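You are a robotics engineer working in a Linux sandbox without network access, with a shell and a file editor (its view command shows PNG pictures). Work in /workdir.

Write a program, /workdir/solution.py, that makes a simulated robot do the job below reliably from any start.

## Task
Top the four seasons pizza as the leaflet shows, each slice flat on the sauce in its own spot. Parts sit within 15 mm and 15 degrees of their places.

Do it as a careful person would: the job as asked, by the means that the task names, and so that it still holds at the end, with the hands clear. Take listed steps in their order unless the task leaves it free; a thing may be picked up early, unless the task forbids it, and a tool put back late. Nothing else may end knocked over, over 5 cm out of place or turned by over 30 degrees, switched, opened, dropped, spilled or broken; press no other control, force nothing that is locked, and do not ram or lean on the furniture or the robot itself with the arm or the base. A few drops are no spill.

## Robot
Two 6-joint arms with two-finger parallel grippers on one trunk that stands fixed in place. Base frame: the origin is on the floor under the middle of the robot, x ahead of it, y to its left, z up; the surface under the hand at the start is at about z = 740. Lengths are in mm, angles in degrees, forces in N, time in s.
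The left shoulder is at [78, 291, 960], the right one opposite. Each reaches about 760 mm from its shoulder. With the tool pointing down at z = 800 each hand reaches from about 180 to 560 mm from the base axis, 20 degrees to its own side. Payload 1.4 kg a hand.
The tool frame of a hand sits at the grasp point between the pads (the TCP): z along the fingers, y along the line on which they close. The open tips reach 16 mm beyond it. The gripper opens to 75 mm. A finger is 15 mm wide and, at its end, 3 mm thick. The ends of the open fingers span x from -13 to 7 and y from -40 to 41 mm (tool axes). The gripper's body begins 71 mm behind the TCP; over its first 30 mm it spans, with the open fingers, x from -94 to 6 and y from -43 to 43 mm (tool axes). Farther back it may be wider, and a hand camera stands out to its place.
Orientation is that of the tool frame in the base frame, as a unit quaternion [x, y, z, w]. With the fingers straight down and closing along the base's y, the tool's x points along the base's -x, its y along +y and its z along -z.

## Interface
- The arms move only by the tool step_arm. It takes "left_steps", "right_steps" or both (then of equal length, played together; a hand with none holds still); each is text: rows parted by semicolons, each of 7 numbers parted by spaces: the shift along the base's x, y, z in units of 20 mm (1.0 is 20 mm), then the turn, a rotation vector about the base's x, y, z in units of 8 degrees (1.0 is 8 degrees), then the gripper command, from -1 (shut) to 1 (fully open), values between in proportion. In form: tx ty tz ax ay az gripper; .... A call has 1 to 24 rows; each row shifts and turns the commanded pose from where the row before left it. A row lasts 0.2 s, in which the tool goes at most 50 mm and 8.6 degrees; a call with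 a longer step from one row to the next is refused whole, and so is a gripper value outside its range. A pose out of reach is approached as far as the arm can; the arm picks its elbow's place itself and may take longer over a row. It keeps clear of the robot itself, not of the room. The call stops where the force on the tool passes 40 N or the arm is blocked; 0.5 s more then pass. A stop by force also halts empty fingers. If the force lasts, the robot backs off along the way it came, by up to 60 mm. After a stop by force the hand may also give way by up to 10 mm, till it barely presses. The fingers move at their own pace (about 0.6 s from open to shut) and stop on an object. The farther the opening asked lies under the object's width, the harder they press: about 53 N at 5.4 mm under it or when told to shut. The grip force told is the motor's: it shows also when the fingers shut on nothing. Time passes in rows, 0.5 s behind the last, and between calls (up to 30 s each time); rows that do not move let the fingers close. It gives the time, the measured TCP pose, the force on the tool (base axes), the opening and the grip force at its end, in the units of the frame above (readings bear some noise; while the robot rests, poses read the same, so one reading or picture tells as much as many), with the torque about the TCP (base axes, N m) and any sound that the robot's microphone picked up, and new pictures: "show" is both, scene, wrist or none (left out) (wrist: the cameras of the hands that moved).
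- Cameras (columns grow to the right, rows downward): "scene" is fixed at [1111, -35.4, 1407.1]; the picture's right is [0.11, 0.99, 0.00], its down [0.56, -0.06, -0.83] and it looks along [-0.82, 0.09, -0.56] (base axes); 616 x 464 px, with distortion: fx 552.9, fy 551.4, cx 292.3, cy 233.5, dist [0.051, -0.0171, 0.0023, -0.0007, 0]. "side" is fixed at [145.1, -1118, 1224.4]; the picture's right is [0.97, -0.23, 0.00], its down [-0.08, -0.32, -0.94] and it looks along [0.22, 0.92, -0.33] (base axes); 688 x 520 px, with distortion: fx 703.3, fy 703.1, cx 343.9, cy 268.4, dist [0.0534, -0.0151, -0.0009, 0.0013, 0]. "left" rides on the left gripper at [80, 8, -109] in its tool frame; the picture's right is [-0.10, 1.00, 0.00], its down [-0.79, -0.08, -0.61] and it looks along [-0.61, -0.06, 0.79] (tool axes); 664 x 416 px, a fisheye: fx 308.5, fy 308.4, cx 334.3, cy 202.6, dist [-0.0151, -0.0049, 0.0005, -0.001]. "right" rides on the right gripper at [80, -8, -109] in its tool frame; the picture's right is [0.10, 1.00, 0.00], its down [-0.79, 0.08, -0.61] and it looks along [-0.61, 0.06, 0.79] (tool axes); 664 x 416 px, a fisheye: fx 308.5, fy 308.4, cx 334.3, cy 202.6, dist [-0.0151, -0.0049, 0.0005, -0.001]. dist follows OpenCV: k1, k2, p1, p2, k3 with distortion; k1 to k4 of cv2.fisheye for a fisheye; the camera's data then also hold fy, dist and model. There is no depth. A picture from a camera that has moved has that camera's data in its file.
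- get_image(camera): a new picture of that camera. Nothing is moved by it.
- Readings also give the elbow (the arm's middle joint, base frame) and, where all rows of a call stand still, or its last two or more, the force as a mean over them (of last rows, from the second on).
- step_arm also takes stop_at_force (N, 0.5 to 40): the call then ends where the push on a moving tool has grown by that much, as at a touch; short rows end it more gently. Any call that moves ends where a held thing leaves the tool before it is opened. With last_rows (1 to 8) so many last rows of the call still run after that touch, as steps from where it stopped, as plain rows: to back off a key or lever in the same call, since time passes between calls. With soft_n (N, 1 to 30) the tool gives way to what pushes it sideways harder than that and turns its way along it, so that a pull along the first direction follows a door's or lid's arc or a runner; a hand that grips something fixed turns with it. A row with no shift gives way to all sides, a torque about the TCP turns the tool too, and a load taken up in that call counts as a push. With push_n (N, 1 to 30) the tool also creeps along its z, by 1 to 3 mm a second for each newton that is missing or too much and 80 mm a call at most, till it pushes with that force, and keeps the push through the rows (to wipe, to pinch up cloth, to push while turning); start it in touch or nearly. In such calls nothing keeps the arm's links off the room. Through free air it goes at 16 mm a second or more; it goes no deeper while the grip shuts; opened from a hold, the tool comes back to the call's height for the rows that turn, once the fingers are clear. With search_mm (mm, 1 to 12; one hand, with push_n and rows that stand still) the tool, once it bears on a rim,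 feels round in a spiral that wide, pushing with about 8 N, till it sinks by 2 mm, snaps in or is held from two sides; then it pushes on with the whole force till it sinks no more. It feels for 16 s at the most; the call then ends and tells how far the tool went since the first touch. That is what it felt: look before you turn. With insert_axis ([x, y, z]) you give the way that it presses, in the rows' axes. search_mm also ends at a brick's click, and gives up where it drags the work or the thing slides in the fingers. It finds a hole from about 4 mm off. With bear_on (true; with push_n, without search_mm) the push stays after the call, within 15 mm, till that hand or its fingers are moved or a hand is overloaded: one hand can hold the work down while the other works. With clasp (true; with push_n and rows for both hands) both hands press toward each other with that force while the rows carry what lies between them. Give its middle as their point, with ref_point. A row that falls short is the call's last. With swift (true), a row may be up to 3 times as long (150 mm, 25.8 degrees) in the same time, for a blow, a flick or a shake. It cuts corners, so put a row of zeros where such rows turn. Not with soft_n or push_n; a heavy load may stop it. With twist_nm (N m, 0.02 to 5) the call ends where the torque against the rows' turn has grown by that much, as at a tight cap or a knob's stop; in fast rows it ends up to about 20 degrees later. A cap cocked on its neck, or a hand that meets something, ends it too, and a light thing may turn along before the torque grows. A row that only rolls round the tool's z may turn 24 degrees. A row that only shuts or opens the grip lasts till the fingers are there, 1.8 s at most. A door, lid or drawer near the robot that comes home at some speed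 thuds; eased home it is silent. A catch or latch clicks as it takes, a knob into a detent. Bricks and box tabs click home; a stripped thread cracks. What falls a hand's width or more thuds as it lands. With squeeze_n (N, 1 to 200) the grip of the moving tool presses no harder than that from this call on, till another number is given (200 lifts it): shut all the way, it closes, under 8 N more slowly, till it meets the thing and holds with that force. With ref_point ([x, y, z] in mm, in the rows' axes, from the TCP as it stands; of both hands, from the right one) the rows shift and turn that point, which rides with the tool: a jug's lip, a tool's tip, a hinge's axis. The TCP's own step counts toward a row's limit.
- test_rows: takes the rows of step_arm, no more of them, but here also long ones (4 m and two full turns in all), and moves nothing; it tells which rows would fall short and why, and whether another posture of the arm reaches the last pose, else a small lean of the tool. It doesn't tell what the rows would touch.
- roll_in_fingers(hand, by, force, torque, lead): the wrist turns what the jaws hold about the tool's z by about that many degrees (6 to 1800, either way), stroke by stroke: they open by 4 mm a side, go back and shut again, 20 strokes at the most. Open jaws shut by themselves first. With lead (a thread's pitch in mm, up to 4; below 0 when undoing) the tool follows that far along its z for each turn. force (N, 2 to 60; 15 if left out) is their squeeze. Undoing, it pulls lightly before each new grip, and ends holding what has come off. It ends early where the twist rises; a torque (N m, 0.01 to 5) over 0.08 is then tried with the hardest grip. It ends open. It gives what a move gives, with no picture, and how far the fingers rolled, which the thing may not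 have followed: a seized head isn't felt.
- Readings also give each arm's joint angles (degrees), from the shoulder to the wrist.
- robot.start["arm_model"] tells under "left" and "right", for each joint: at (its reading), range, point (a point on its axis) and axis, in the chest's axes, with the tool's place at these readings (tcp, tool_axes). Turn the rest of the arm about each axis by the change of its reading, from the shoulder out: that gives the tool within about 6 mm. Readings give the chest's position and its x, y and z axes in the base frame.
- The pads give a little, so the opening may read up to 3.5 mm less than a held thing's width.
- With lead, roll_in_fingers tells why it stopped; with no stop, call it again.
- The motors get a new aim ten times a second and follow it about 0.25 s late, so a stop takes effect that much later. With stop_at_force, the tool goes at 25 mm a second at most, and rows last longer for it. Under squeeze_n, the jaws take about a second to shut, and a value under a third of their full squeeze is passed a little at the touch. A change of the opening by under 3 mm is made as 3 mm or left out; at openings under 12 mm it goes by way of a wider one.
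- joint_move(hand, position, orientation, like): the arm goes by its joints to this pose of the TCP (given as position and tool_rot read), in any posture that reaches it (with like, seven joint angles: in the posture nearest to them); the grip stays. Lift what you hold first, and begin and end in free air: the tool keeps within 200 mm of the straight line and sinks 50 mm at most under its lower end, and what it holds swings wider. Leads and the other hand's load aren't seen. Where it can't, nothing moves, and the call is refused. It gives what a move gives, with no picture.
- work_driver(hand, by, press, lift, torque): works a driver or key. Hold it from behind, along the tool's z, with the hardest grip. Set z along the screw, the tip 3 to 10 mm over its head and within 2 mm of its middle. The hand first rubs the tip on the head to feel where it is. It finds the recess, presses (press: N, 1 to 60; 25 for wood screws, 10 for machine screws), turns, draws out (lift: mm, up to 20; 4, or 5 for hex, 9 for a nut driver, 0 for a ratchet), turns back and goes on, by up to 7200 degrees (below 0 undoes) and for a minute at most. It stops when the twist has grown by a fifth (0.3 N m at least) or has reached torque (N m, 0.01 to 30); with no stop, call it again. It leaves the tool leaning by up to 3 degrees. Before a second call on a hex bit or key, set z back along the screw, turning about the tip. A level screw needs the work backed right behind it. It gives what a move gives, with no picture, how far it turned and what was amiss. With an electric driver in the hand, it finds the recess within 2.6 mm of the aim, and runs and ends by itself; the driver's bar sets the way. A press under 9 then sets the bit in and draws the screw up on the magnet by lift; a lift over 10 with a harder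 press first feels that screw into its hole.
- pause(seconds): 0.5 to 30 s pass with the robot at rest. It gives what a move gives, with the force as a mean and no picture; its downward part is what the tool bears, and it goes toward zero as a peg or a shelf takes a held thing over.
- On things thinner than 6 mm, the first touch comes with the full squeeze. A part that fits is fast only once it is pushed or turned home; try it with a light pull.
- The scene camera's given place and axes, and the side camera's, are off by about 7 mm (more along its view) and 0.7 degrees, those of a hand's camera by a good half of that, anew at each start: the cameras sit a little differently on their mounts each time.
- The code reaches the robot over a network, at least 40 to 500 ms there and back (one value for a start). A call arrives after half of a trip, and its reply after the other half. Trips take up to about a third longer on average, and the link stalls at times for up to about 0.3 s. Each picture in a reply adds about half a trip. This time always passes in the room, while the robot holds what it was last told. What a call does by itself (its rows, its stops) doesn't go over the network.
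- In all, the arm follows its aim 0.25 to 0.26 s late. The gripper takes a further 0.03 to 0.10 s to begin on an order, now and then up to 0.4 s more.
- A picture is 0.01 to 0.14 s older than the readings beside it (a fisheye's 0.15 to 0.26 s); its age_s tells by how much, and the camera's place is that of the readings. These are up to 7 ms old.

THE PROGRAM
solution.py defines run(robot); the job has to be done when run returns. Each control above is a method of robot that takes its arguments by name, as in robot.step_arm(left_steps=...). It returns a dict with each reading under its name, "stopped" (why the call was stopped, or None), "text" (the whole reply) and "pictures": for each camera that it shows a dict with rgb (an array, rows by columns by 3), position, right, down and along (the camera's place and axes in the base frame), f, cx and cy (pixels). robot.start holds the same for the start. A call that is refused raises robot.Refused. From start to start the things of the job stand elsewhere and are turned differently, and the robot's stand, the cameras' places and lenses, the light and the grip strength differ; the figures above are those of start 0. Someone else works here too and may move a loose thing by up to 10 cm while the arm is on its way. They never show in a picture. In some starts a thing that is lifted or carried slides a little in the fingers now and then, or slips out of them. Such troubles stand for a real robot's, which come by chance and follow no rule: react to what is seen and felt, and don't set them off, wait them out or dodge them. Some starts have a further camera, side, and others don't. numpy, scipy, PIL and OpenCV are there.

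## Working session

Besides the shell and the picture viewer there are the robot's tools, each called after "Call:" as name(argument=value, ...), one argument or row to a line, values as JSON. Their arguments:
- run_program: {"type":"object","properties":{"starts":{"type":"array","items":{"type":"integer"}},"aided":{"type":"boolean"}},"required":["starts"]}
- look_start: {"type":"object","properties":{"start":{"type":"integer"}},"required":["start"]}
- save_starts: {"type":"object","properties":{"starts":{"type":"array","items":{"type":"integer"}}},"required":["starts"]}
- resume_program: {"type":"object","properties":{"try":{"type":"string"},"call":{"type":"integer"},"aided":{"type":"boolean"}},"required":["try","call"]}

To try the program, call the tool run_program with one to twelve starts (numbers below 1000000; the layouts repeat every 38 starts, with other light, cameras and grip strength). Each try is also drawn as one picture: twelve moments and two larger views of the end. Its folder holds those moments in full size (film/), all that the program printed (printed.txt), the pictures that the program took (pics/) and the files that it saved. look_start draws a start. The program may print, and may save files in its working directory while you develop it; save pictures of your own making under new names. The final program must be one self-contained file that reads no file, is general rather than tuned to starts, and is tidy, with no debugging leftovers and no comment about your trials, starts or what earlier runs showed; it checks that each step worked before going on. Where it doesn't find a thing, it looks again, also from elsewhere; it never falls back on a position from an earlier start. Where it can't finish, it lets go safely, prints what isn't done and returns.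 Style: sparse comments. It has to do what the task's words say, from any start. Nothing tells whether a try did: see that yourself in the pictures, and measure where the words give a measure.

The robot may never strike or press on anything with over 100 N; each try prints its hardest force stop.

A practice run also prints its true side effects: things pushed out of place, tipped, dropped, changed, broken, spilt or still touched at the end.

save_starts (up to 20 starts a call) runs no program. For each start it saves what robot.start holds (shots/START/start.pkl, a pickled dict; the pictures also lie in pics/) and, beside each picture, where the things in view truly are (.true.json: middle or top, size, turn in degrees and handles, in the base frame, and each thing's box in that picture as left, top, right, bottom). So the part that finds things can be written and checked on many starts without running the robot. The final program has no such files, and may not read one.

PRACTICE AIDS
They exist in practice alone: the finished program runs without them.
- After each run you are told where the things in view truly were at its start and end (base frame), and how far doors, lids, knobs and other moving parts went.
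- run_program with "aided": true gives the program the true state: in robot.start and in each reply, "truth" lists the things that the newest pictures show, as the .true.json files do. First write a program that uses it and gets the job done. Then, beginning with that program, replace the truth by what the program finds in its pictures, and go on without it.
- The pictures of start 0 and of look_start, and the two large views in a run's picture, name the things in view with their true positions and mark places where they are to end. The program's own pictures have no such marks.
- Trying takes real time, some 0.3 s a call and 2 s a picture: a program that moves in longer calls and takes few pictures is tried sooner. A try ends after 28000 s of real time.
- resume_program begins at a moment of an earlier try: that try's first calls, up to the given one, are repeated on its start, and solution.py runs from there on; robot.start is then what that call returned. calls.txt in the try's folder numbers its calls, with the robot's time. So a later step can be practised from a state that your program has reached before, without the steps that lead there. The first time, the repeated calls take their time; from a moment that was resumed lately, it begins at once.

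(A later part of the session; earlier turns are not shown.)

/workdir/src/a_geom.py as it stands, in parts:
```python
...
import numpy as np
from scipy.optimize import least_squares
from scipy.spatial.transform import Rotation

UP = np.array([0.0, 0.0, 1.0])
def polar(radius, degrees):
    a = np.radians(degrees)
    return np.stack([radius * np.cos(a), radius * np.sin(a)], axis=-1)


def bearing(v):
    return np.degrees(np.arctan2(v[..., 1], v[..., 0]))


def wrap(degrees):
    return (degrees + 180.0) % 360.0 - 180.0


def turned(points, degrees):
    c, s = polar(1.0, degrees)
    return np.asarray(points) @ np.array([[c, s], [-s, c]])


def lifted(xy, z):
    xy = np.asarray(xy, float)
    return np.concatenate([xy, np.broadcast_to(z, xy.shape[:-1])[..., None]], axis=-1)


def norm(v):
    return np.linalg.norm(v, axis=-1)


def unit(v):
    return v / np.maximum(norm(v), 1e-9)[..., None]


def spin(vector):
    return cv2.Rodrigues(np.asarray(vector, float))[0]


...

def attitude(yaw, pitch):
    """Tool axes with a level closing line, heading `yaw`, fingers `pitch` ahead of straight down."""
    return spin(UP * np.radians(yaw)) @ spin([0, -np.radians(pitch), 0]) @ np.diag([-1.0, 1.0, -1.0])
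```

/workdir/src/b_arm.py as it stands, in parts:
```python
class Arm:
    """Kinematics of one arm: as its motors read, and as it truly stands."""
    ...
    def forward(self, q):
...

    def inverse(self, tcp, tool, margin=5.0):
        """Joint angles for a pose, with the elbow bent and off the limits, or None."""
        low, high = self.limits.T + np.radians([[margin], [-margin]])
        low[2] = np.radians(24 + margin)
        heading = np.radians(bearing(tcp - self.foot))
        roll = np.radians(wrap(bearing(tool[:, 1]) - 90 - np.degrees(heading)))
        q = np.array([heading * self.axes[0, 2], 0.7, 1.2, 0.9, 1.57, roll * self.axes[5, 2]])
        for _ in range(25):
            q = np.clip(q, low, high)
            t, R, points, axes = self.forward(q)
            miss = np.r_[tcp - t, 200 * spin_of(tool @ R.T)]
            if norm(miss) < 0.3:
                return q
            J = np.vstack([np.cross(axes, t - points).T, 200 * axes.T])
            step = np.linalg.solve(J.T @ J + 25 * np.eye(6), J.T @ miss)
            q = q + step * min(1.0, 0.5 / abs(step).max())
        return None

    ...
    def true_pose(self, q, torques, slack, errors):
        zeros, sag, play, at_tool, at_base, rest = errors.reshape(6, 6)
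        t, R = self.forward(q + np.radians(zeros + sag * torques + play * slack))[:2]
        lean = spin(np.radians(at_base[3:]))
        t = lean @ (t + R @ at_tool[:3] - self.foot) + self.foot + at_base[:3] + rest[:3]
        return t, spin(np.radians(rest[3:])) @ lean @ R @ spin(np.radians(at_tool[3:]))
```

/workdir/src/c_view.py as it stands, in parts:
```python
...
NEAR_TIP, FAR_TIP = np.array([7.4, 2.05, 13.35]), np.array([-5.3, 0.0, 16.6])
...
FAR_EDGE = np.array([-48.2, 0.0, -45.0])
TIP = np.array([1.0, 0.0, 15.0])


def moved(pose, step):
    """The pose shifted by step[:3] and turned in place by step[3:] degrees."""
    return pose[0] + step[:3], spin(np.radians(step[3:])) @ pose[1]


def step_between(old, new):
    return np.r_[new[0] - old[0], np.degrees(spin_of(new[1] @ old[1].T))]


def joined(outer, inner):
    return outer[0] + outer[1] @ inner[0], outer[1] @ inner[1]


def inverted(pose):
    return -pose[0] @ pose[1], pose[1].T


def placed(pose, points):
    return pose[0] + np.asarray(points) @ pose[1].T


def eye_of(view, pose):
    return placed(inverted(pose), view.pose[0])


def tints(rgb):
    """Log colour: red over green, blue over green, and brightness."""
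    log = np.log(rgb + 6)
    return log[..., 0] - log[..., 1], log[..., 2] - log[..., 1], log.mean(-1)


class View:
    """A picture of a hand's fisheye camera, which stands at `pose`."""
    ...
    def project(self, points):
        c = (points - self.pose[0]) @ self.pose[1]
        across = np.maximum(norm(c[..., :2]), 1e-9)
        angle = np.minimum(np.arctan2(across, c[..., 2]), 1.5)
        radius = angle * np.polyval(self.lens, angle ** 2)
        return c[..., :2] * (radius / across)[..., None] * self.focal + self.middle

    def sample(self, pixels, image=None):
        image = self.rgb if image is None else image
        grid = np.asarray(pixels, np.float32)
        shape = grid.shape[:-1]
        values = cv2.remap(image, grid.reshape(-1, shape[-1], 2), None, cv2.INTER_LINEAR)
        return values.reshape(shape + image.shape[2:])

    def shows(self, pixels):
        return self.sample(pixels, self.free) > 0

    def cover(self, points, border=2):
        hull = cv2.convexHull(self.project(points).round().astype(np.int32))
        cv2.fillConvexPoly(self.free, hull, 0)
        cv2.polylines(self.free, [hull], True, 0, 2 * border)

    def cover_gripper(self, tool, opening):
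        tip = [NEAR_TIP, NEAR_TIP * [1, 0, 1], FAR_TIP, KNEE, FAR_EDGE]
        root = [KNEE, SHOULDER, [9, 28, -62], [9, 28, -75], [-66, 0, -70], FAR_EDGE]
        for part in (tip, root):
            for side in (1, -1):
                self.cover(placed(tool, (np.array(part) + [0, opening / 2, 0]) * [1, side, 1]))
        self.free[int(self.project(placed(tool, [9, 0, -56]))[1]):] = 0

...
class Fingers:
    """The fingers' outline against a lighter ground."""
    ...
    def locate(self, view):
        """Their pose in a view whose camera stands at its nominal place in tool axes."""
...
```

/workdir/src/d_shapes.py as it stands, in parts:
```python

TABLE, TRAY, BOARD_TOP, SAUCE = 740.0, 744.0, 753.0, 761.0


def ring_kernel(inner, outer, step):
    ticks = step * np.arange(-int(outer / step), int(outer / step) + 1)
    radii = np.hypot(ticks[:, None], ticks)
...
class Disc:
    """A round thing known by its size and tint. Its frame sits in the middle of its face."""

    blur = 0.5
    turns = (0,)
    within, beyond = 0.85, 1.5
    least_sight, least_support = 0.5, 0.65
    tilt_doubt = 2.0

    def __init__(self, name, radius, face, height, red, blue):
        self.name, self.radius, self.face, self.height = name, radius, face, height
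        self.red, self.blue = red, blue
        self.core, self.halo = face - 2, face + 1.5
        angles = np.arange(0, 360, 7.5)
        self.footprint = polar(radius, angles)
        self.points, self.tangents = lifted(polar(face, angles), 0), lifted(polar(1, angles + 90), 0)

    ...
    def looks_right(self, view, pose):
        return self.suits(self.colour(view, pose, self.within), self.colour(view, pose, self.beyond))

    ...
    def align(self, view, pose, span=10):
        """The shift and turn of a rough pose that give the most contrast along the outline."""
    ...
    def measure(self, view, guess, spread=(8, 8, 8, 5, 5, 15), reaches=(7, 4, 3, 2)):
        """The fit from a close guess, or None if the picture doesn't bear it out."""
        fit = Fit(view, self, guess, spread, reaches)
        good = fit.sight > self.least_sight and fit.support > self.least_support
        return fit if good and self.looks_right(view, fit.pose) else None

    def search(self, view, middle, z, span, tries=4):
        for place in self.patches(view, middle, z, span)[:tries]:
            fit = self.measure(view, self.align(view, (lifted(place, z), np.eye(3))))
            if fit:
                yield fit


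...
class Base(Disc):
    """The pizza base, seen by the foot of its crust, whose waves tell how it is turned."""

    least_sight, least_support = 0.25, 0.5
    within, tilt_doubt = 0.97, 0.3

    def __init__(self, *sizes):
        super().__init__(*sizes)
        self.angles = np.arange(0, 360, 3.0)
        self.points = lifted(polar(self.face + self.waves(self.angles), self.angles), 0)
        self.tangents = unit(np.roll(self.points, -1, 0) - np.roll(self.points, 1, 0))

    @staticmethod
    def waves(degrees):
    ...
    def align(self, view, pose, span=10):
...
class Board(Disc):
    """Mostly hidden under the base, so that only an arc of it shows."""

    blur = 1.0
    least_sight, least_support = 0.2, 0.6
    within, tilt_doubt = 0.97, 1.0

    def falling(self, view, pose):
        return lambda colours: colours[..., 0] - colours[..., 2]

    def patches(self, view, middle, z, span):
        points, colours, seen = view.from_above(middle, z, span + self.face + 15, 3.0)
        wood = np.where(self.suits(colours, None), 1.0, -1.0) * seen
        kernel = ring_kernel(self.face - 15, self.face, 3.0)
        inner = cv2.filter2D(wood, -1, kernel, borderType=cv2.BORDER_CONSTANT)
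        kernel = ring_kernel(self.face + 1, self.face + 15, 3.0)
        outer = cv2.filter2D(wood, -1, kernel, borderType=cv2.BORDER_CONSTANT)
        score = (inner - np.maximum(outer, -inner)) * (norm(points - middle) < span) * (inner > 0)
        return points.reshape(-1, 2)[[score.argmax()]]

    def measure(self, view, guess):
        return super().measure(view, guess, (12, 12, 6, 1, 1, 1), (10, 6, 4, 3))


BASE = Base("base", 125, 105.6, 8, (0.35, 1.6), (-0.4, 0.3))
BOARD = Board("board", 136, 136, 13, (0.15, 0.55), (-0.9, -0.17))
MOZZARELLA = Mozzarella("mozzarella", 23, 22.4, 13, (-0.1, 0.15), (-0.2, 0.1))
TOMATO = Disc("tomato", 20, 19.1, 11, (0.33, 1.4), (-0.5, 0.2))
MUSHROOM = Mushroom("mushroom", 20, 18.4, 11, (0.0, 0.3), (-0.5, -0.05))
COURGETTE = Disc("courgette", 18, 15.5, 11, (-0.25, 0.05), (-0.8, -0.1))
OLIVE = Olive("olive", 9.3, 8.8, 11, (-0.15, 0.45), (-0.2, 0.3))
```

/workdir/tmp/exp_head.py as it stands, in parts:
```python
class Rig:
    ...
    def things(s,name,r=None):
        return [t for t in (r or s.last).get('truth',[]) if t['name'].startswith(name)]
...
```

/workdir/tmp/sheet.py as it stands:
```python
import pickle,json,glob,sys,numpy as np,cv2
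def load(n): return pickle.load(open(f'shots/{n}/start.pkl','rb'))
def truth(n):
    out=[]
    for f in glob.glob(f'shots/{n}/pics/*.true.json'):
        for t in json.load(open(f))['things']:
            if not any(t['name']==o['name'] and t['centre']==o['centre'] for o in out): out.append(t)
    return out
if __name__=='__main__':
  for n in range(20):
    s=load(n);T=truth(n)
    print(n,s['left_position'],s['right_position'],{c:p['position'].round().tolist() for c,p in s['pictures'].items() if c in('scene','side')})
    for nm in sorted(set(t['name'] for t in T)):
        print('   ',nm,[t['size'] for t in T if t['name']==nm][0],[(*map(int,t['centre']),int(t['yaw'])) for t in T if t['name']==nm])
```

```bash
cd /workdir; python3 - <<'E'
s=open('/workdir/src/b_arm.py').read()
a=s.index("    def inverse(")
s=s[:a]+'''    def true_pose(self, q, slack, errors):
        """The tool's pose at these readings; `slack` is the way each joint last turned."""
        zeros, sag, play, at_tool, at_base, rest = errors.reshape(6, 6)
        t, R, points, axes = self.forward(q)
        middles = np.vstack([(points[:3] + points[1:4]) / 2, points[4:], t + R @ [-44, 0, -100]])
        levers = (middles[None] - points[:, None]) @ np.cross(np.eye(3), -0.00981 * UP)
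        torques = np.triu(np.einsum("jki,ji->jk", levers, axes)) @ self.LINK_KG
        t, R = self.forward(q + np.radians(zeros + sag * torques + play * slack))[:2]
        lean = spin(np.radians(at_base[3:]))
        t = lean @ (t + R @ at_tool[:3] - self.foot) + self.foot + at_base[:3] + rest[:3]
        return t, spin(np.radians(rest[3:])) @ lean @ R @ spin(np.radians(at_tool[3:]))

    def inverse(self, goal, errors, margin=4.0):
        """Readings that truly give a pose, with the elbow bent and off the limits, or None."""
        low, high = self.limits.T + np.radians([[margin], [-margin]])
        low[2] = np.radians(24 + margin)
        heading = bearing(goal[0] - self.foot)
        roll = wrap(bearing(goal[1][:, 1]) - 90 - heading)
        q = np.radians([heading * self.axes[0, 2], 40, 70, 50, 90, roll * self.axes[5, 2]])
        nearest = np.inf
        for count in range(25):
            q = np.clip(q, low, high)
            miss = step_between(self.true_pose(q, 0, errors), goal) * [1, 1, 1, 3.5, 3.5, 3.5]
            if norm(miss) < 0.3:
                return q
            if count > 4 and norm(miss) > 0.9 * nearest:
                return None
            nearest = norm(miss)
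            t, _, points, axes = self.forward(q)
            J = np.vstack([np.cross(axes, t - points).T, 200 * axes.T])
            step = np.linalg.solve(J.T @ J + 25 * np.eye(6), J.T @ miss)
            q = q + step * min(1.0, 0.5 / abs(step).max())
        return None
'''
open('/workdir/src/b_arm.py','w').write(s)
v=open('/workdir/src/c_view.py').read()
a=v.index("def moved("); b=v.index("def eye_of(")
poses=v[a:b]; v=v[:a]+v[b:]
v=v.replace("TIP = np.array([1.0, 0.0, 15.0])\n","PAD = np.array([1.0, 0.0, 10.0])\n")
open('/workdir/src/c_view.py','w').write(v)
g=open('/workdir/src/a_geom.py').read()
g=g.replace("from scipy.optimize import least_squares\n","").replace("def attitude(",poses+"def attitude(")
open('/workdir/src/a_geom.py','w').write(g)
d=open('/workdir/src/d_shapes.py').read()
d=d.replace("self.footprint = polar(radius, angles)","self.footprint = polar(radius, np.arange(0, 360, 5))")
d+='''
# The leaflet's steps in their order, with the places it shows: distance and bearing from the
# middle of the base, 0 degrees being up in the leaflet and straight ahead of the robot.
LEAFLET = [(MOZZARELLA, [(0, 0)]),
           (TOMATO, [(47.5, 45), (83.5, 64), (83.5, 26)]),
           (MUSHROOM, [(46.2, -46.6), (82.7, -65.1), (81.9, -26.6)]),
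           (COURGETTE, [(47.5, -135), (83.5, -116), (83.5, -154)]),
           (OLIVE, [(49.5, 135), (84, 112), (84, 135), (84, 158)])]
LEAFLET_UP = 90.0  # in the frame of the base's waves
'''
open('/workdir/src/d_shapes.py','w').write(d)
E
cat > src/e_world.py <<'E'


class Thing:
    def __init__(self, shape, pose):
        self.shape, self.pose = shape, pose
        self.view = self.fit = None
        self.misses = self.failures = 0

    @property
    def xy(self):
        return self.pose[0][:2]

    @property
    def yaw(self):
        return bearing(self.pose[1][:, 0])

    @property
    def floor(self):
        return self.pose[0][2] - self.shape.height

    def distance(self, xy):
        return self.shape.distance(turned(xy - self.xy, -self.yaw))

    def hull(self):
        rim = self.shape.footprint
        return placed(self.pose, np.vstack([lifted(rim, self.shape.rise), lifted(rim, -self.shape.height)]))

    def room_to_rims(self, xy):
        """How far points are from straight edges near the thing, such as a tray's rim."""
        view, middle = self.view, self.fit.pose[0]
        blind = view.free.copy()
        cv2.fillConvexPoly(blind, cv2.convexHull(view.project(self.hull() - self.pose[0] + middle)
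                                                 .round().astype(np.int32)), 0)
        angles, offsets = np.arange(0, 360, 3), np.arange(self.shape.radius - 3, self.shape.radius + 25)
        grid = (polar(offsets, angles[:, None])[:, :, None]
                + polar(np.arange(-45, 46, 3), angles[:, None] + 90)[:, None])
        ray = middle - view.pose[0]
        foot = middle - ray / ray[2] * (middle[2] - self.pose[0][2])
        pixels = view.project(lifted(foot[:2] + grid, self.floor + 5))
        light, seen = tints(view.sample(pixels))[2], view.sample(pixels, cv2.erode(blind, np.ones((7, 7)))) > 0
        seen = seen[:, 2:] & seen[:, :-2]
        steps = np.clip(light[:, 2:] - light[:, :-2], -0.2, 0.2) * seen
        rows, columns = np.nonzero(abs(steps.sum(-1)) > 0.075 * np.maximum(seen.sum(-1), 20))
        return np.min(offsets[columns + 1] - (xy - self.xy) @ polar(1, angles[rows]).T, axis=-1, initial=30)


class World:
    """One Kalman filter over both arms' errors and the poses of all things on the table."""

    def __init__(self):
        self.errors = np.tile(Arm.ERROR_MEAN, 2)
        self.doubt = np.diag(np.tile(Arm.ERROR_SPREAD, 2) ** 2)
        self.things = []

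    def all_of(self, shape):
        return [thing for thing in self.things if thing.shape is shape]

    @property
    def base(self):
        return next(iter(self.all_of(BASE)), None)

    def toppings(self):
        """The slices that lie on the base."""
        base = self.base
        return [thing for thing in self.things if base and thing.shape not in (BASE, BOARD)
                and norm(thing.xy - base.xy) < BASE.radius and thing.floor > BOARD_TOP]

    def room(self, xy, z, without=None):
        """How far points at height z are from the things that reach above them."""
        tall = [thing for thing in self.things if thing is not without and thing.pose[0][2] + thing.shape.rise > z]
        return np.min([np.full(xy.shape[:-1], 30.0)] + [thing.distance(xy) for thing in tall], axis=0)

    def slots(self, thing):
        return len(self.errors) + 6 * self.things.index(thing) + np.arange(6)

    def add(self, thing, spread):
        self.things.append(thing)
        self.doubt = block_diag(self.doubt, np.diag(np.square(spread)))

    def forget(self, thing):
        slots = self.slots(thing)
        self.doubt = np.delete(np.delete(self.doubt, slots, 0), slots, 1)
        self.things.remove(thing)

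    def forget_base(self):
        for thing in self.toppings() + self.all_of(BASE):
            self.forget(thing)

    def loosen(self, thing, spread):
        self.doubt[self.slots(thing), self.slots(thing)] += np.square(spread)

    def drift(self, hand, degrees):
        """What is left of an arm's error belongs to its posture, and fades as that changes."""
        kept, slots = 0.98 * np.exp(-degrees / 25), hand.slots[-6:]
        self.errors[slots] *= kept
        self.doubt[slots] *= kept
        self.doubt[:, slots] *= kept
        self.doubt[slots, slots] += (1 - kept ** 2) * Arm.ERROR_SPREAD[-6:] ** 2

    def sensitivity(self, hand, thing):
        """How the thing's pose, as the camera sees it, changes with the filter's state."""
        carry = np.eye(6)
        carry[:3, 3:] = np.radians(np.cross(np.eye(3), thing.pose[0] - hand.view.pose[0])).T
        H = np.zeros((6, len(self.doubt)))
        H[:, self.slots(thing)] = np.eye(6)
        H[:, hand.slots] = -carry @ hand.camera_slopes
        return H

    def absorb(self, hand, thing, fit):
        """Takes in a sighting, unless it is too far from what was expected."""
        values, axes = np.linalg.eigh(fit.information)
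        axes, values = axes.T[values > 2e-3], values[values > 2e-3]
        miss = axes @ step_between(thing.pose, fit.pose) - axes @ fit.pull / values
        noise = np.diag(1 / values) + axes @ thing.shape.bias(hand.view, fit.pose) @ axes.T
        H = axes @ self.sensitivity(hand, thing)
        S = H @ self.doubt @ H.T + noise
        if miss @ np.linalg.solve(S, miss) > 22:
            return False
        gain = np.linalg.solve(S, H @ self.doubt).T
        self.doubt -= gain @ S @ gain.T
        step = gain @ miss
        self.errors += step[:len(self.errors)]
        for other in self.things:
            other.pose = moved(other.pose, step[self.slots(other)])
        thing.view, thing.fit, thing.misses = hand.view, fit, 0
        hand.view.pose = joined(hand.pose(), hand.mount)
        return True

    def levels(self, shape, xy):
        """The heights at which a face may lie there, the likeliest first, with their spread and tilt."""
        if shape is BASE:
            return [(SAUCE + 0.3, 0.8, 0.7), (SAUCE, 5, 4)]
        if shape is BOARD:
            return [(BOARD_TOP, 0.5, 0.2)]
        top, base = shape.height, self.base
        if base and norm(xy - base.xy) < BASE.face:
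            return [(SAUCE + top, 0.6, 0.7), (SAUCE + top + 6, 4, 12)]
        flat = (TABLE + 2 + top, 2.5, 0.7) if shape is TOMATO else (TRAY + top, 1.0, 0.7)
        return [flat, (BOARD_TOP + top, 8, 12)]

    def admit(self, hand, thing, fit):
        ray = fit.pose[0] - hand.view.pose[0]
        for z, spread, tilt in self.levels(thing.shape, fit.pose[0][:2]):
            thing.pose = (hand.view.pose[0] + ray * (z - hand.view.pose[0][2]) / ray[2],
                          spin(UP * np.radians(bearing(fit.pose[1][:, 0]))))
            self.add(thing, [30, 30, spread, tilt, tilt, 30])
            if self.absorb(hand, thing, fit):
                return True
            self.forget(thing)
        return False

    def track(self, hand, thing):
        view, shape = hand.view, thing.shape
        outline = placed(thing.pose, shape.outline(eye_of(view, thing.pose))[0])
        sight, distance = view.shows(view.project(outline)).mean(), norm(thing.pose[0] - view.pose[0])
        if sight < shape.least_sight or distance > shape.sight_range:
            return
        H = self.sensitivity(hand, thing)[:3]
        doubt = np.sqrt(np.trace(H @ self.doubt @ H.T))
        fit = shape.measure(view, thing.pose) if doubt < 6 else None
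        fit = fit or next(shape.search(view, thing.xy, thing.pose[0][2], 12 + 3 * doubt, 2), None)
        if fit and self.absorb(hand, thing, fit):
            return
        if fit and shape is BASE:
            if norm(step_between(thing.pose, fit.pose)) < 6:
                for other in self.toppings() + [thing]:
                    self.loosen(other, [3, 3, 0.3, 0.3, 0.3, 2])
            if not self.absorb(hand, thing, fit):
                self.forget_base()
        elif fit:
            self.forget(thing)
            self.admit(hand, thing, fit)
        elif sight > shape.least_sight + 0.25 and distance < 0.75 * shape.sight_range:
            thing.misses += 1
            if thing.misses > 1 or not shape.looks_right(view, thing.pose):
                self.forget_base() if shape is BASE else self.forget(thing)

    def discover(self, hand, shape, count):
        """Looks over the whole picture for things of a kind, till `count` of them are known."""
        view, base = hand.view, self.base
        ahead = view.pose[0][:2] + 160 * unit(view.pose[1][:2, 2])
        areas = [(ahead, TRAY + shape.height, 380)]
        if shape is BASE:
            areas = [(ahead, SAUCE, 300)]
        elif shape is BOARD:
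            areas = [(base.xy, BOARD_TOP, 170)] if base else []
        elif base:
            areas.append((base.xy, SAUCE + shape.height, BASE.radius))
        for middle, z, span in areas:
            if len(self.all_of(shape)) >= count:
                return
            for fit in shape.search(view, middle, z, span, count + 6):
                place = fit.pose[0]
                taken = [thing for thing in self.things if thing.shape is shape and norm(thing.xy - place[:2]) < 25]
                on_table = (WORK_AREA[0] < place[:2]).all() and (place[:2] < WORK_AREA[1]).all()
                plain = fit.sight > shape.least_sight + 0.2 and norm(place - view.pose[0]) < shape.sight_range
                if on_table and plain and not taken and len(self.all_of(shape)) < count:
                    self.admit(hand, Thing(shape, fit.pose), fit)

    def observe(self, hand):
        for thing in self.things:
            self.loosen(thing, [0.1, 0.1, 0.03, 0.02, 0.02, 0.05])
        view = hand.view
        slices = [thing for thing in self.things if thing.shape not in (BASE, BOARD)]
        for thing in self.all_of(BASE) + sorted(slices, key=lambda thing: norm(thing.pose[0] - view.pose[0])):
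            if thing in self.things:
                self.track(hand, thing)
        self.discover(hand, BASE, 1)
        for shape, places in LEAFLET:
            self.discover(hand, shape, len(places) - (hand.held is not None and hand.held.shape is shape))
        if self.base:
            free = view.free.copy()
            view.cover(self.base.hull(), 3)
            for board in self.all_of(BOARD):
                self.track(hand, board)
            self.discover(hand, BOARD, 1)
            view.free = free
E
cat > src/f_hand.py <<'E'


def tool_pose(stance):
    """A stance is x and y between the pads, z of the fingertips, yaw and pitch."""
    R = attitude(*stance[3:])
    return stance[:3] - np.r_[(R @ PAD)[:2], min(R[2] @ NEAR_TIP, R[2] @ FAR_TIP)], R


class Hand:
    """One arm, steered by where its fingers truly are."""

    SQUEEZE = 4.0

    def __init__(self, robot, side, world):
        self.robot, self.side, self.world = robot, side, world
        self.arm = Arm(robot.start, side)
        self.slots = np.arange(36) + 36 * (side == "right")
        self.outward = 1 if side == "left" else -1
        self.q, self.slack = self.arm.rest, np.zeros(6)
        self.read(robot.start)
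        self.command, self.opening = self.reading, self.width
        t, R = self.reading
        self.stance = np.r_[t + R @ PAD, bearing(R[:, 1]) - 90, np.degrees(np.arcsin(R[2, 0] * -1))]
        picture = robot.start["pictures"][side]
        axes = Rotation.from_matrix(np.array([picture[key] for key in ("right", "down", "along")]).T)
        self.mount = self.nominal = joined(inverted(self.reading), (picture["position"], axes.as_matrix()))
        self.mount_fits = []
        self.held = self.hold = self.view = self.camera_slopes = None

    def read(self, reply):
        def value(name):
            return reply[f"{self.side}_{name}"]

        self.reading = np.array(value("position")), Rotation.from_quat(value("tool_rot")).as_matrix()
        self.width, self.squeeze = value("width"), value("finger_force")
        q = np.radians(value("joint angles"))[self.arm.joints]
        turn = np.degrees(q - self.q)
        self.q, self.slack = q, np.where(abs(turn) > 0.15, np.sign(turn), self.slack)
        self.world.drift(self, norm(turn))

    def pose(self, change=0):
        true = self.arm.true_pose(self.q, self.slack, self.world.errors[self.slots] + change)
        return moved(self.reading, step_between(self.arm.forward(self.q)[:2], true))

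    def heading(self, xy):
        return bearing(xy - self.arm.foot[:2])

    def solve(self, stance):
        """Joint readings for a stance; None if out of reach or if the camera would meet the trunk."""
        goal = tool_pose(stance)
        camera = placed(goal, CAMERA_MIDDLE)
        if (camera[0] < TRUNK_FRONT and camera[2] < TRUNK_TOP) or abs(wrap(stance[3] - self.heading(stance[:2]))) > 100:
            return None
        return self.arm.inverse(goal, self.world.errors[self.slots])

    def send(self, poses, still=0):
        """Commands a row of poses, then rests. False if the robot stopped on the way."""
        rows = []
        for pose in poses + [poses[-1] if poses else self.command] * still:
            step = step_between(self.command, pose) / [20, 20, 20, 8, 8, 8]
            rows.append(" ".join(f"{value:.4f}" for value in [*step, min(self.opening / 37.5 - 1, 1)]))
            self.command = pose
        for first in range(0, len(rows), 24):
            reply = self.robot.step_arm(**{f"{self.side}_steps": ";".join(rows[first:first + 24])},
                                        squeeze_n=self.SQUEEZE)
            self.read(reply)
            if reply["stopped"]:
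                self.command = self.reading
                t, R = self.pose()
                self.stance[3] += wrap(bearing(R[:, 1]) - 90 - self.stance[3])
                self.stance[4] = np.degrees(np.arcsin(-R[2, 0]))
                self.stance[:3] += t - tool_pose(self.stance)[0]
                return False
        return True

    def move(self, *stances, pace=40, still=0):
        poses, command = [], self.command
        for stance in stances:
            start, end = self.stance, np.array(stance, float)
            end[3] = self.heading(end[:2]) + wrap(end[3] - self.heading(end[:2]))
            effort = max(norm(end[:3] - start[:3]) / pace, norm(end[3:] - start[3:]) / 7)
            before = after = step_between(tool_pose(start), command)
            q = self.solve(end) if effort * pace > 45 else None
            if q is not None:
                after = step_between(tool_pose(end), self.arm.forward(q)[:2])
            count = int(effort) + 3
            speeds = np.minimum(np.minimum(np.arange(count) + 1, count - np.arange(count)), 3)
            for part in np.cumsum(speeds) / speeds.sum():
                poses.append(moved(tool_pose(start + part * (end - start)), before + part * (after - before)))
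            self.stance, command = end, poses[-1]
        return self.send(poses, still)

    def miss(self):
        return step_between(self.pose(), tool_pose(self.stance))

    def settle(self, within=0.8):
        """Works the command against the joints' friction till the fingers are at the stance."""
        for _ in range(8):
            miss = self.miss()
            miss[3:] *= norm(miss[3:]) > 0.8
            if norm(miss[:3]) < within and not miss[3:].any():
                break
            command = moved(self.command, miss * min(1, 12 / norm(miss)))
            if norm(command[0] - self.reading[0]) > 9 + norm(miss[:3]) or not self.send([command]):
                break
        return norm(self.miss()[:3])

    def shift(self, stance, within=0.8):
        """A short, slow and exact move. Gives the distance that is left."""
        if norm(stance - self.stance) > 1 and not self.move(stance, pace=15):
            return np.inf
        self.stance = np.array(stance, float)
        self.stance[3] = self.heading(stance[:2]) + wrap(stance[3] - self.heading(stance[:2]))
        return self.settle(within)

    def rise(self, z, pace=40):
        return self.stance[2] > z - 1 or self.move(np.r_[self.stance[:2], z, self.stance[3:]], pace=pace)

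    def travel(self, stance):
        self.rise(min(stance[2], CLEAR))
        return self.move(stance, pace=25 if self.held else 40, still=1)

    def open(self, opening):
        self.opening = min(opening, 75)
        for _ in range(4):
            if abs(self.width - self.opening) > 1.6:
                self.send([], still=2)

    def shut(self):
        """Closes gently. Gives the width of what is held."""
        self.opening = 0
        for _ in range(6):
            before = self.width
            self.send([], still=3)
            if self.squeeze > 0.4 * self.SQUEEZE and abs(self.width - before) < 0.5:
                break
        return self.width

    def look(self, picture=None):
        picture = picture or self.robot.get_image(camera=self.side)["pictures"][self.side]
        if len(self.mount_fits) < 5 and self.width > 60 and not self.held:
            fit = Fingers(self.width).locate(View(picture, self.nominal))
            if fit.support > 0.75:
                self.mount_fits.append(step_between(self.nominal, joined(inverted(fit.pose), self.nominal)))
                self.mount = moved(self.nominal, np.median(self.mount_fits, axis=0))
        tool = self.pose()
        view = self.view = View(picture, joined(tool, self.mount))
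        view.cover_gripper(tool, self.width)
        self.camera_slopes = 100 * np.array([step_between(view.pose, joined(self.pose(change), self.mount))
                                             for change in 0.01 * np.eye(36)]).T
        if self.held:
            self.check_hold(view, tool)
        self.world.observe(self)

    def check_hold(self, view, tool):
        """Measures how the held slice sits between the fingers."""
        thing = self.held
        thing.pose = joined(tool, self.hold)
        fit = (thing.shape.measure(view, thing.pose, (2, 2, 1.2, 4, 4, 6))
               or thing.shape.measure(view, thing.shape.align(view, thing.pose), (8, 8, 5, 15, 15, 15)))
        if fit:
            thing.pose, thing.view = fit.pose, view
            self.hold = joined(inverted(tool), fit.pose)
        view.cover(thing.hull(), 3)
E
python3 - <<'E'
d=open('/workdir/src/d_shapes.py').read()
d=d.replace("TABLE, TRAY, BOARD_TOP, SAUCE = 740.0, 744.0, 753.0, 761.0\n",'''TABLE, TRAY, BOARD_TOP, SAUCE = 740.0, 744.0, 753.0, 761.0
CLEAR = 792.0  # fingertips at this height carry a slice over the crust and the toppings
WORK_AREA = np.array([[165, -520], [780, 640]])
TRUNK_FRONT, TRUNK_TOP = 178.0, 872.0
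''')
d=d.replace("    tilt_doubt = 2.0\n","    tilt_doubt, sight_range, rise = 2.0, 450, 0\n").replace("    within, tilt_doubt = 0.97, 0.3\n","    within, tilt_doubt, sight_range, rise = 0.97, 0.3, 480, 9\n").replace("    within, tilt_doubt = 0.97, 1.0\n","    within, tilt_doubt = 0.97, 1.0\n")
d=d.replace("    def search(self",'''    def bias(self, view, pose):
        """Covariance of the errors that all points of an outline share."""
        ray = pose[0] - view.pose[0]
        pixel = self.blur * norm(ray) / view.focal[0]
        shift = (0.6 * pixel) ** 2 * (np.eye(3) + np.outer(ray, ray) / self.face ** 2)
        return block_diag(shift, self.tilt_doubt ** 2 * np.eye(3))

    def search(self''')
open('/workdir/src/d_shapes.py','w').write(d)
g=open('/workdir/src/a_geom.py').read()
g=g.replace("from scipy.spatial","from scipy.linalg import block_diag\nfrom scipy.spatial")
open('/workdir/src/a_geom.py','w').write(g)
v=open('/workdir/src/c_view.py').read()
v=v.replace("PAD = np.array([1.0, 0.0, 10.0])\n","PAD, CAMERA_MIDDLE = np.array([1.0, 0.0, 10.0]), np.array([87.0, 0.0, -119.0])\n")
open('/workdir/src/c_view.py','w').write(v)
E
cat > tmp/t6.py <<'E'
import sys,pickle,time; sys.path.insert(0,'tmp')
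from sheet import load,truth
exec(''.join(open(f'src/{f}.py').read() for f in('a_geom','b_arm','c_view','d_shapes','e_world','f_hand')))
np.set_printoptions(linewidth=200,suppress=True,precision=1)
class Rb: pass
for n in map(int,sys.argv[1:]):
    r=Rb(); r.start=load(n); T=truth(n); w=World(); H=[Hand(r,s,w) for s in('left','right')]; t0=time.time()
    for h in H: h.look(r.start['pictures'][h.side])
    out=[]
    for t in w.things:
        c=[x for x in T if t.shape.name in x['name'] and not(t.shape is BOARD and 'pizza' not in x['name'])]
        if not c: out.append(t.shape.name[:3]+'?'); continue
        x=min(c,key=lambda x:norm(t.xy-x['centre'][:2])); d=norm(t.xy-x['centre'][:2])
        out.append(t.shape.name[:3]+('%.0f'%d if d<30 else '!!%s'%t.pose[0])+('/%.0f'%wrap(t.yaw-x['yaw']) if t.shape is BASE else ''))
    print(n,'%.1fs'%(time.time()-t0),*out)
E
python3 tmp/t6.py $(seq 0 39)
```

```text
0 3.1s bas6/-3 tom19 tom18 boa8 cou9 cou11 oli6 oli6 oli8 oli10
1 2.3s tom8 tom7 oli8 oli!![ 241.5 -169.1  755. ] oli!![ 189.4 -181.   755. ]
2 3.0s bas4/65 oli!![435.1 342.8 755. ] boa? cou17
3 2.8s tom13 cou!![351.4 316.  755.1] oli!![210.6 221.7 755. ] bas5/0 cou6 cou7 oli5 oli6 boa?
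4 3.2s bas7/0 tom11 tom13
5 3.1s bas11/-2 tom3 boa9 cou21 oli18 oli18 oli18 oli19
6 3.0s bas4/-1
7 2.7s bas5/0 cou3 oli2 oli4 oli3 oli!![207.1  91.5 755. ] boa?
8 2.2s tom4 oli!![242.1 211.7 755. ]
9 3.1s bas5/0 tom8 boa? moz3 cou2 cou3 oli3 oli2 oli3 oli4
10 2.7s tom4 oli!![353.4 212.2 755. ] bas3/2 oli6 oli7 oli7
11 2.3s tom17
12 2.4s tom12
13 3.1s bas11/-2 tom5 boa? cou11 oli15 oli16
14 2.9s tom7 tom6 boa10 bas10/66 cou12 oli10 oli9 oli10
15 2.9s bas5/-2 tom9 tom5 oli!![291.  285.5 755. ] boa? cou15 oli14 oli13 oli13
16 2.8s bas18/-1 tom6 boa15 oli24
17 2.1s tom5 tom3
18 2.2s tom6 cou3
19 2.1s tom8 oli!![289.7 247.8 755. ] oli!![ 397.6 -204.5  755. ]
20 2.9s bas7/-2 tom9
21 2.6s tom10 bas12/1 cou2 oli1 boa9
22 2.9s oli!![207.1 -89.2 755. ] bas9/-3 moz12 cou11 cou10 oli5 oli5 oli6 boa?
23 2.8s bas4/-2 tom14 tom14 oli!![462.7 290.2 755. ] boa? cou7 oli6 oli!![ 202.2 -300.   755. ]
24 2.9s bas8/-1 tom3 tom4 oli!![265.3 466.9 755. ] boa? cou17 oli16 oli13
25 2.3s tom11 oli10
26 3.1s bas12/-0 boa12
27 3.1s bas7/-0 tom7 cou6 oli6 oli6 oli5 boa6
28 3.2s bas11/-2 tom8 mus!![362.6  46.6 766.8] oli19
29 3.0s moz!![357.1 175.7 770.7] tom25 oli!![233.6 404.8 755. ] bas6/67 cou9 oli7 oli6 oli6 boa4
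30 2.3s tom4 oli!![263.6 133.4 755. ] cou16 oli16
31 2.5s tom20 cou9 oli8
32 3.2s bas4/2 cou!![345.9 200.2 763.5] boa5 cou10 cou13 oli8 oli9 oli11 oli9
33 2.7s tom6 tom4 bas4/2 cou1 cou2 oli1 oli1 oli!![205.8 100.4 755. ] oli1 boa5
34 2.4s tom5 tom6 cou15
35 3.2s bas6/0 tom6 oli!![507.5 288.5 755. ] boa? cou3 cou3 oli4 oli3 oli4
36 2.3s tom10 cou20 oli22
37 3.2s bas1/-0 tom1 tom2 cou3 oli3 oli3 boa2
38 3.1s bas6/-3 tom17 tom17 boa? cou10 cou11 oli7 oli9 oli10 oli7
39 2.3s tom15 oli!![407.3 -78.2 755. ] oli!![272.5 452.1 755. ]
```

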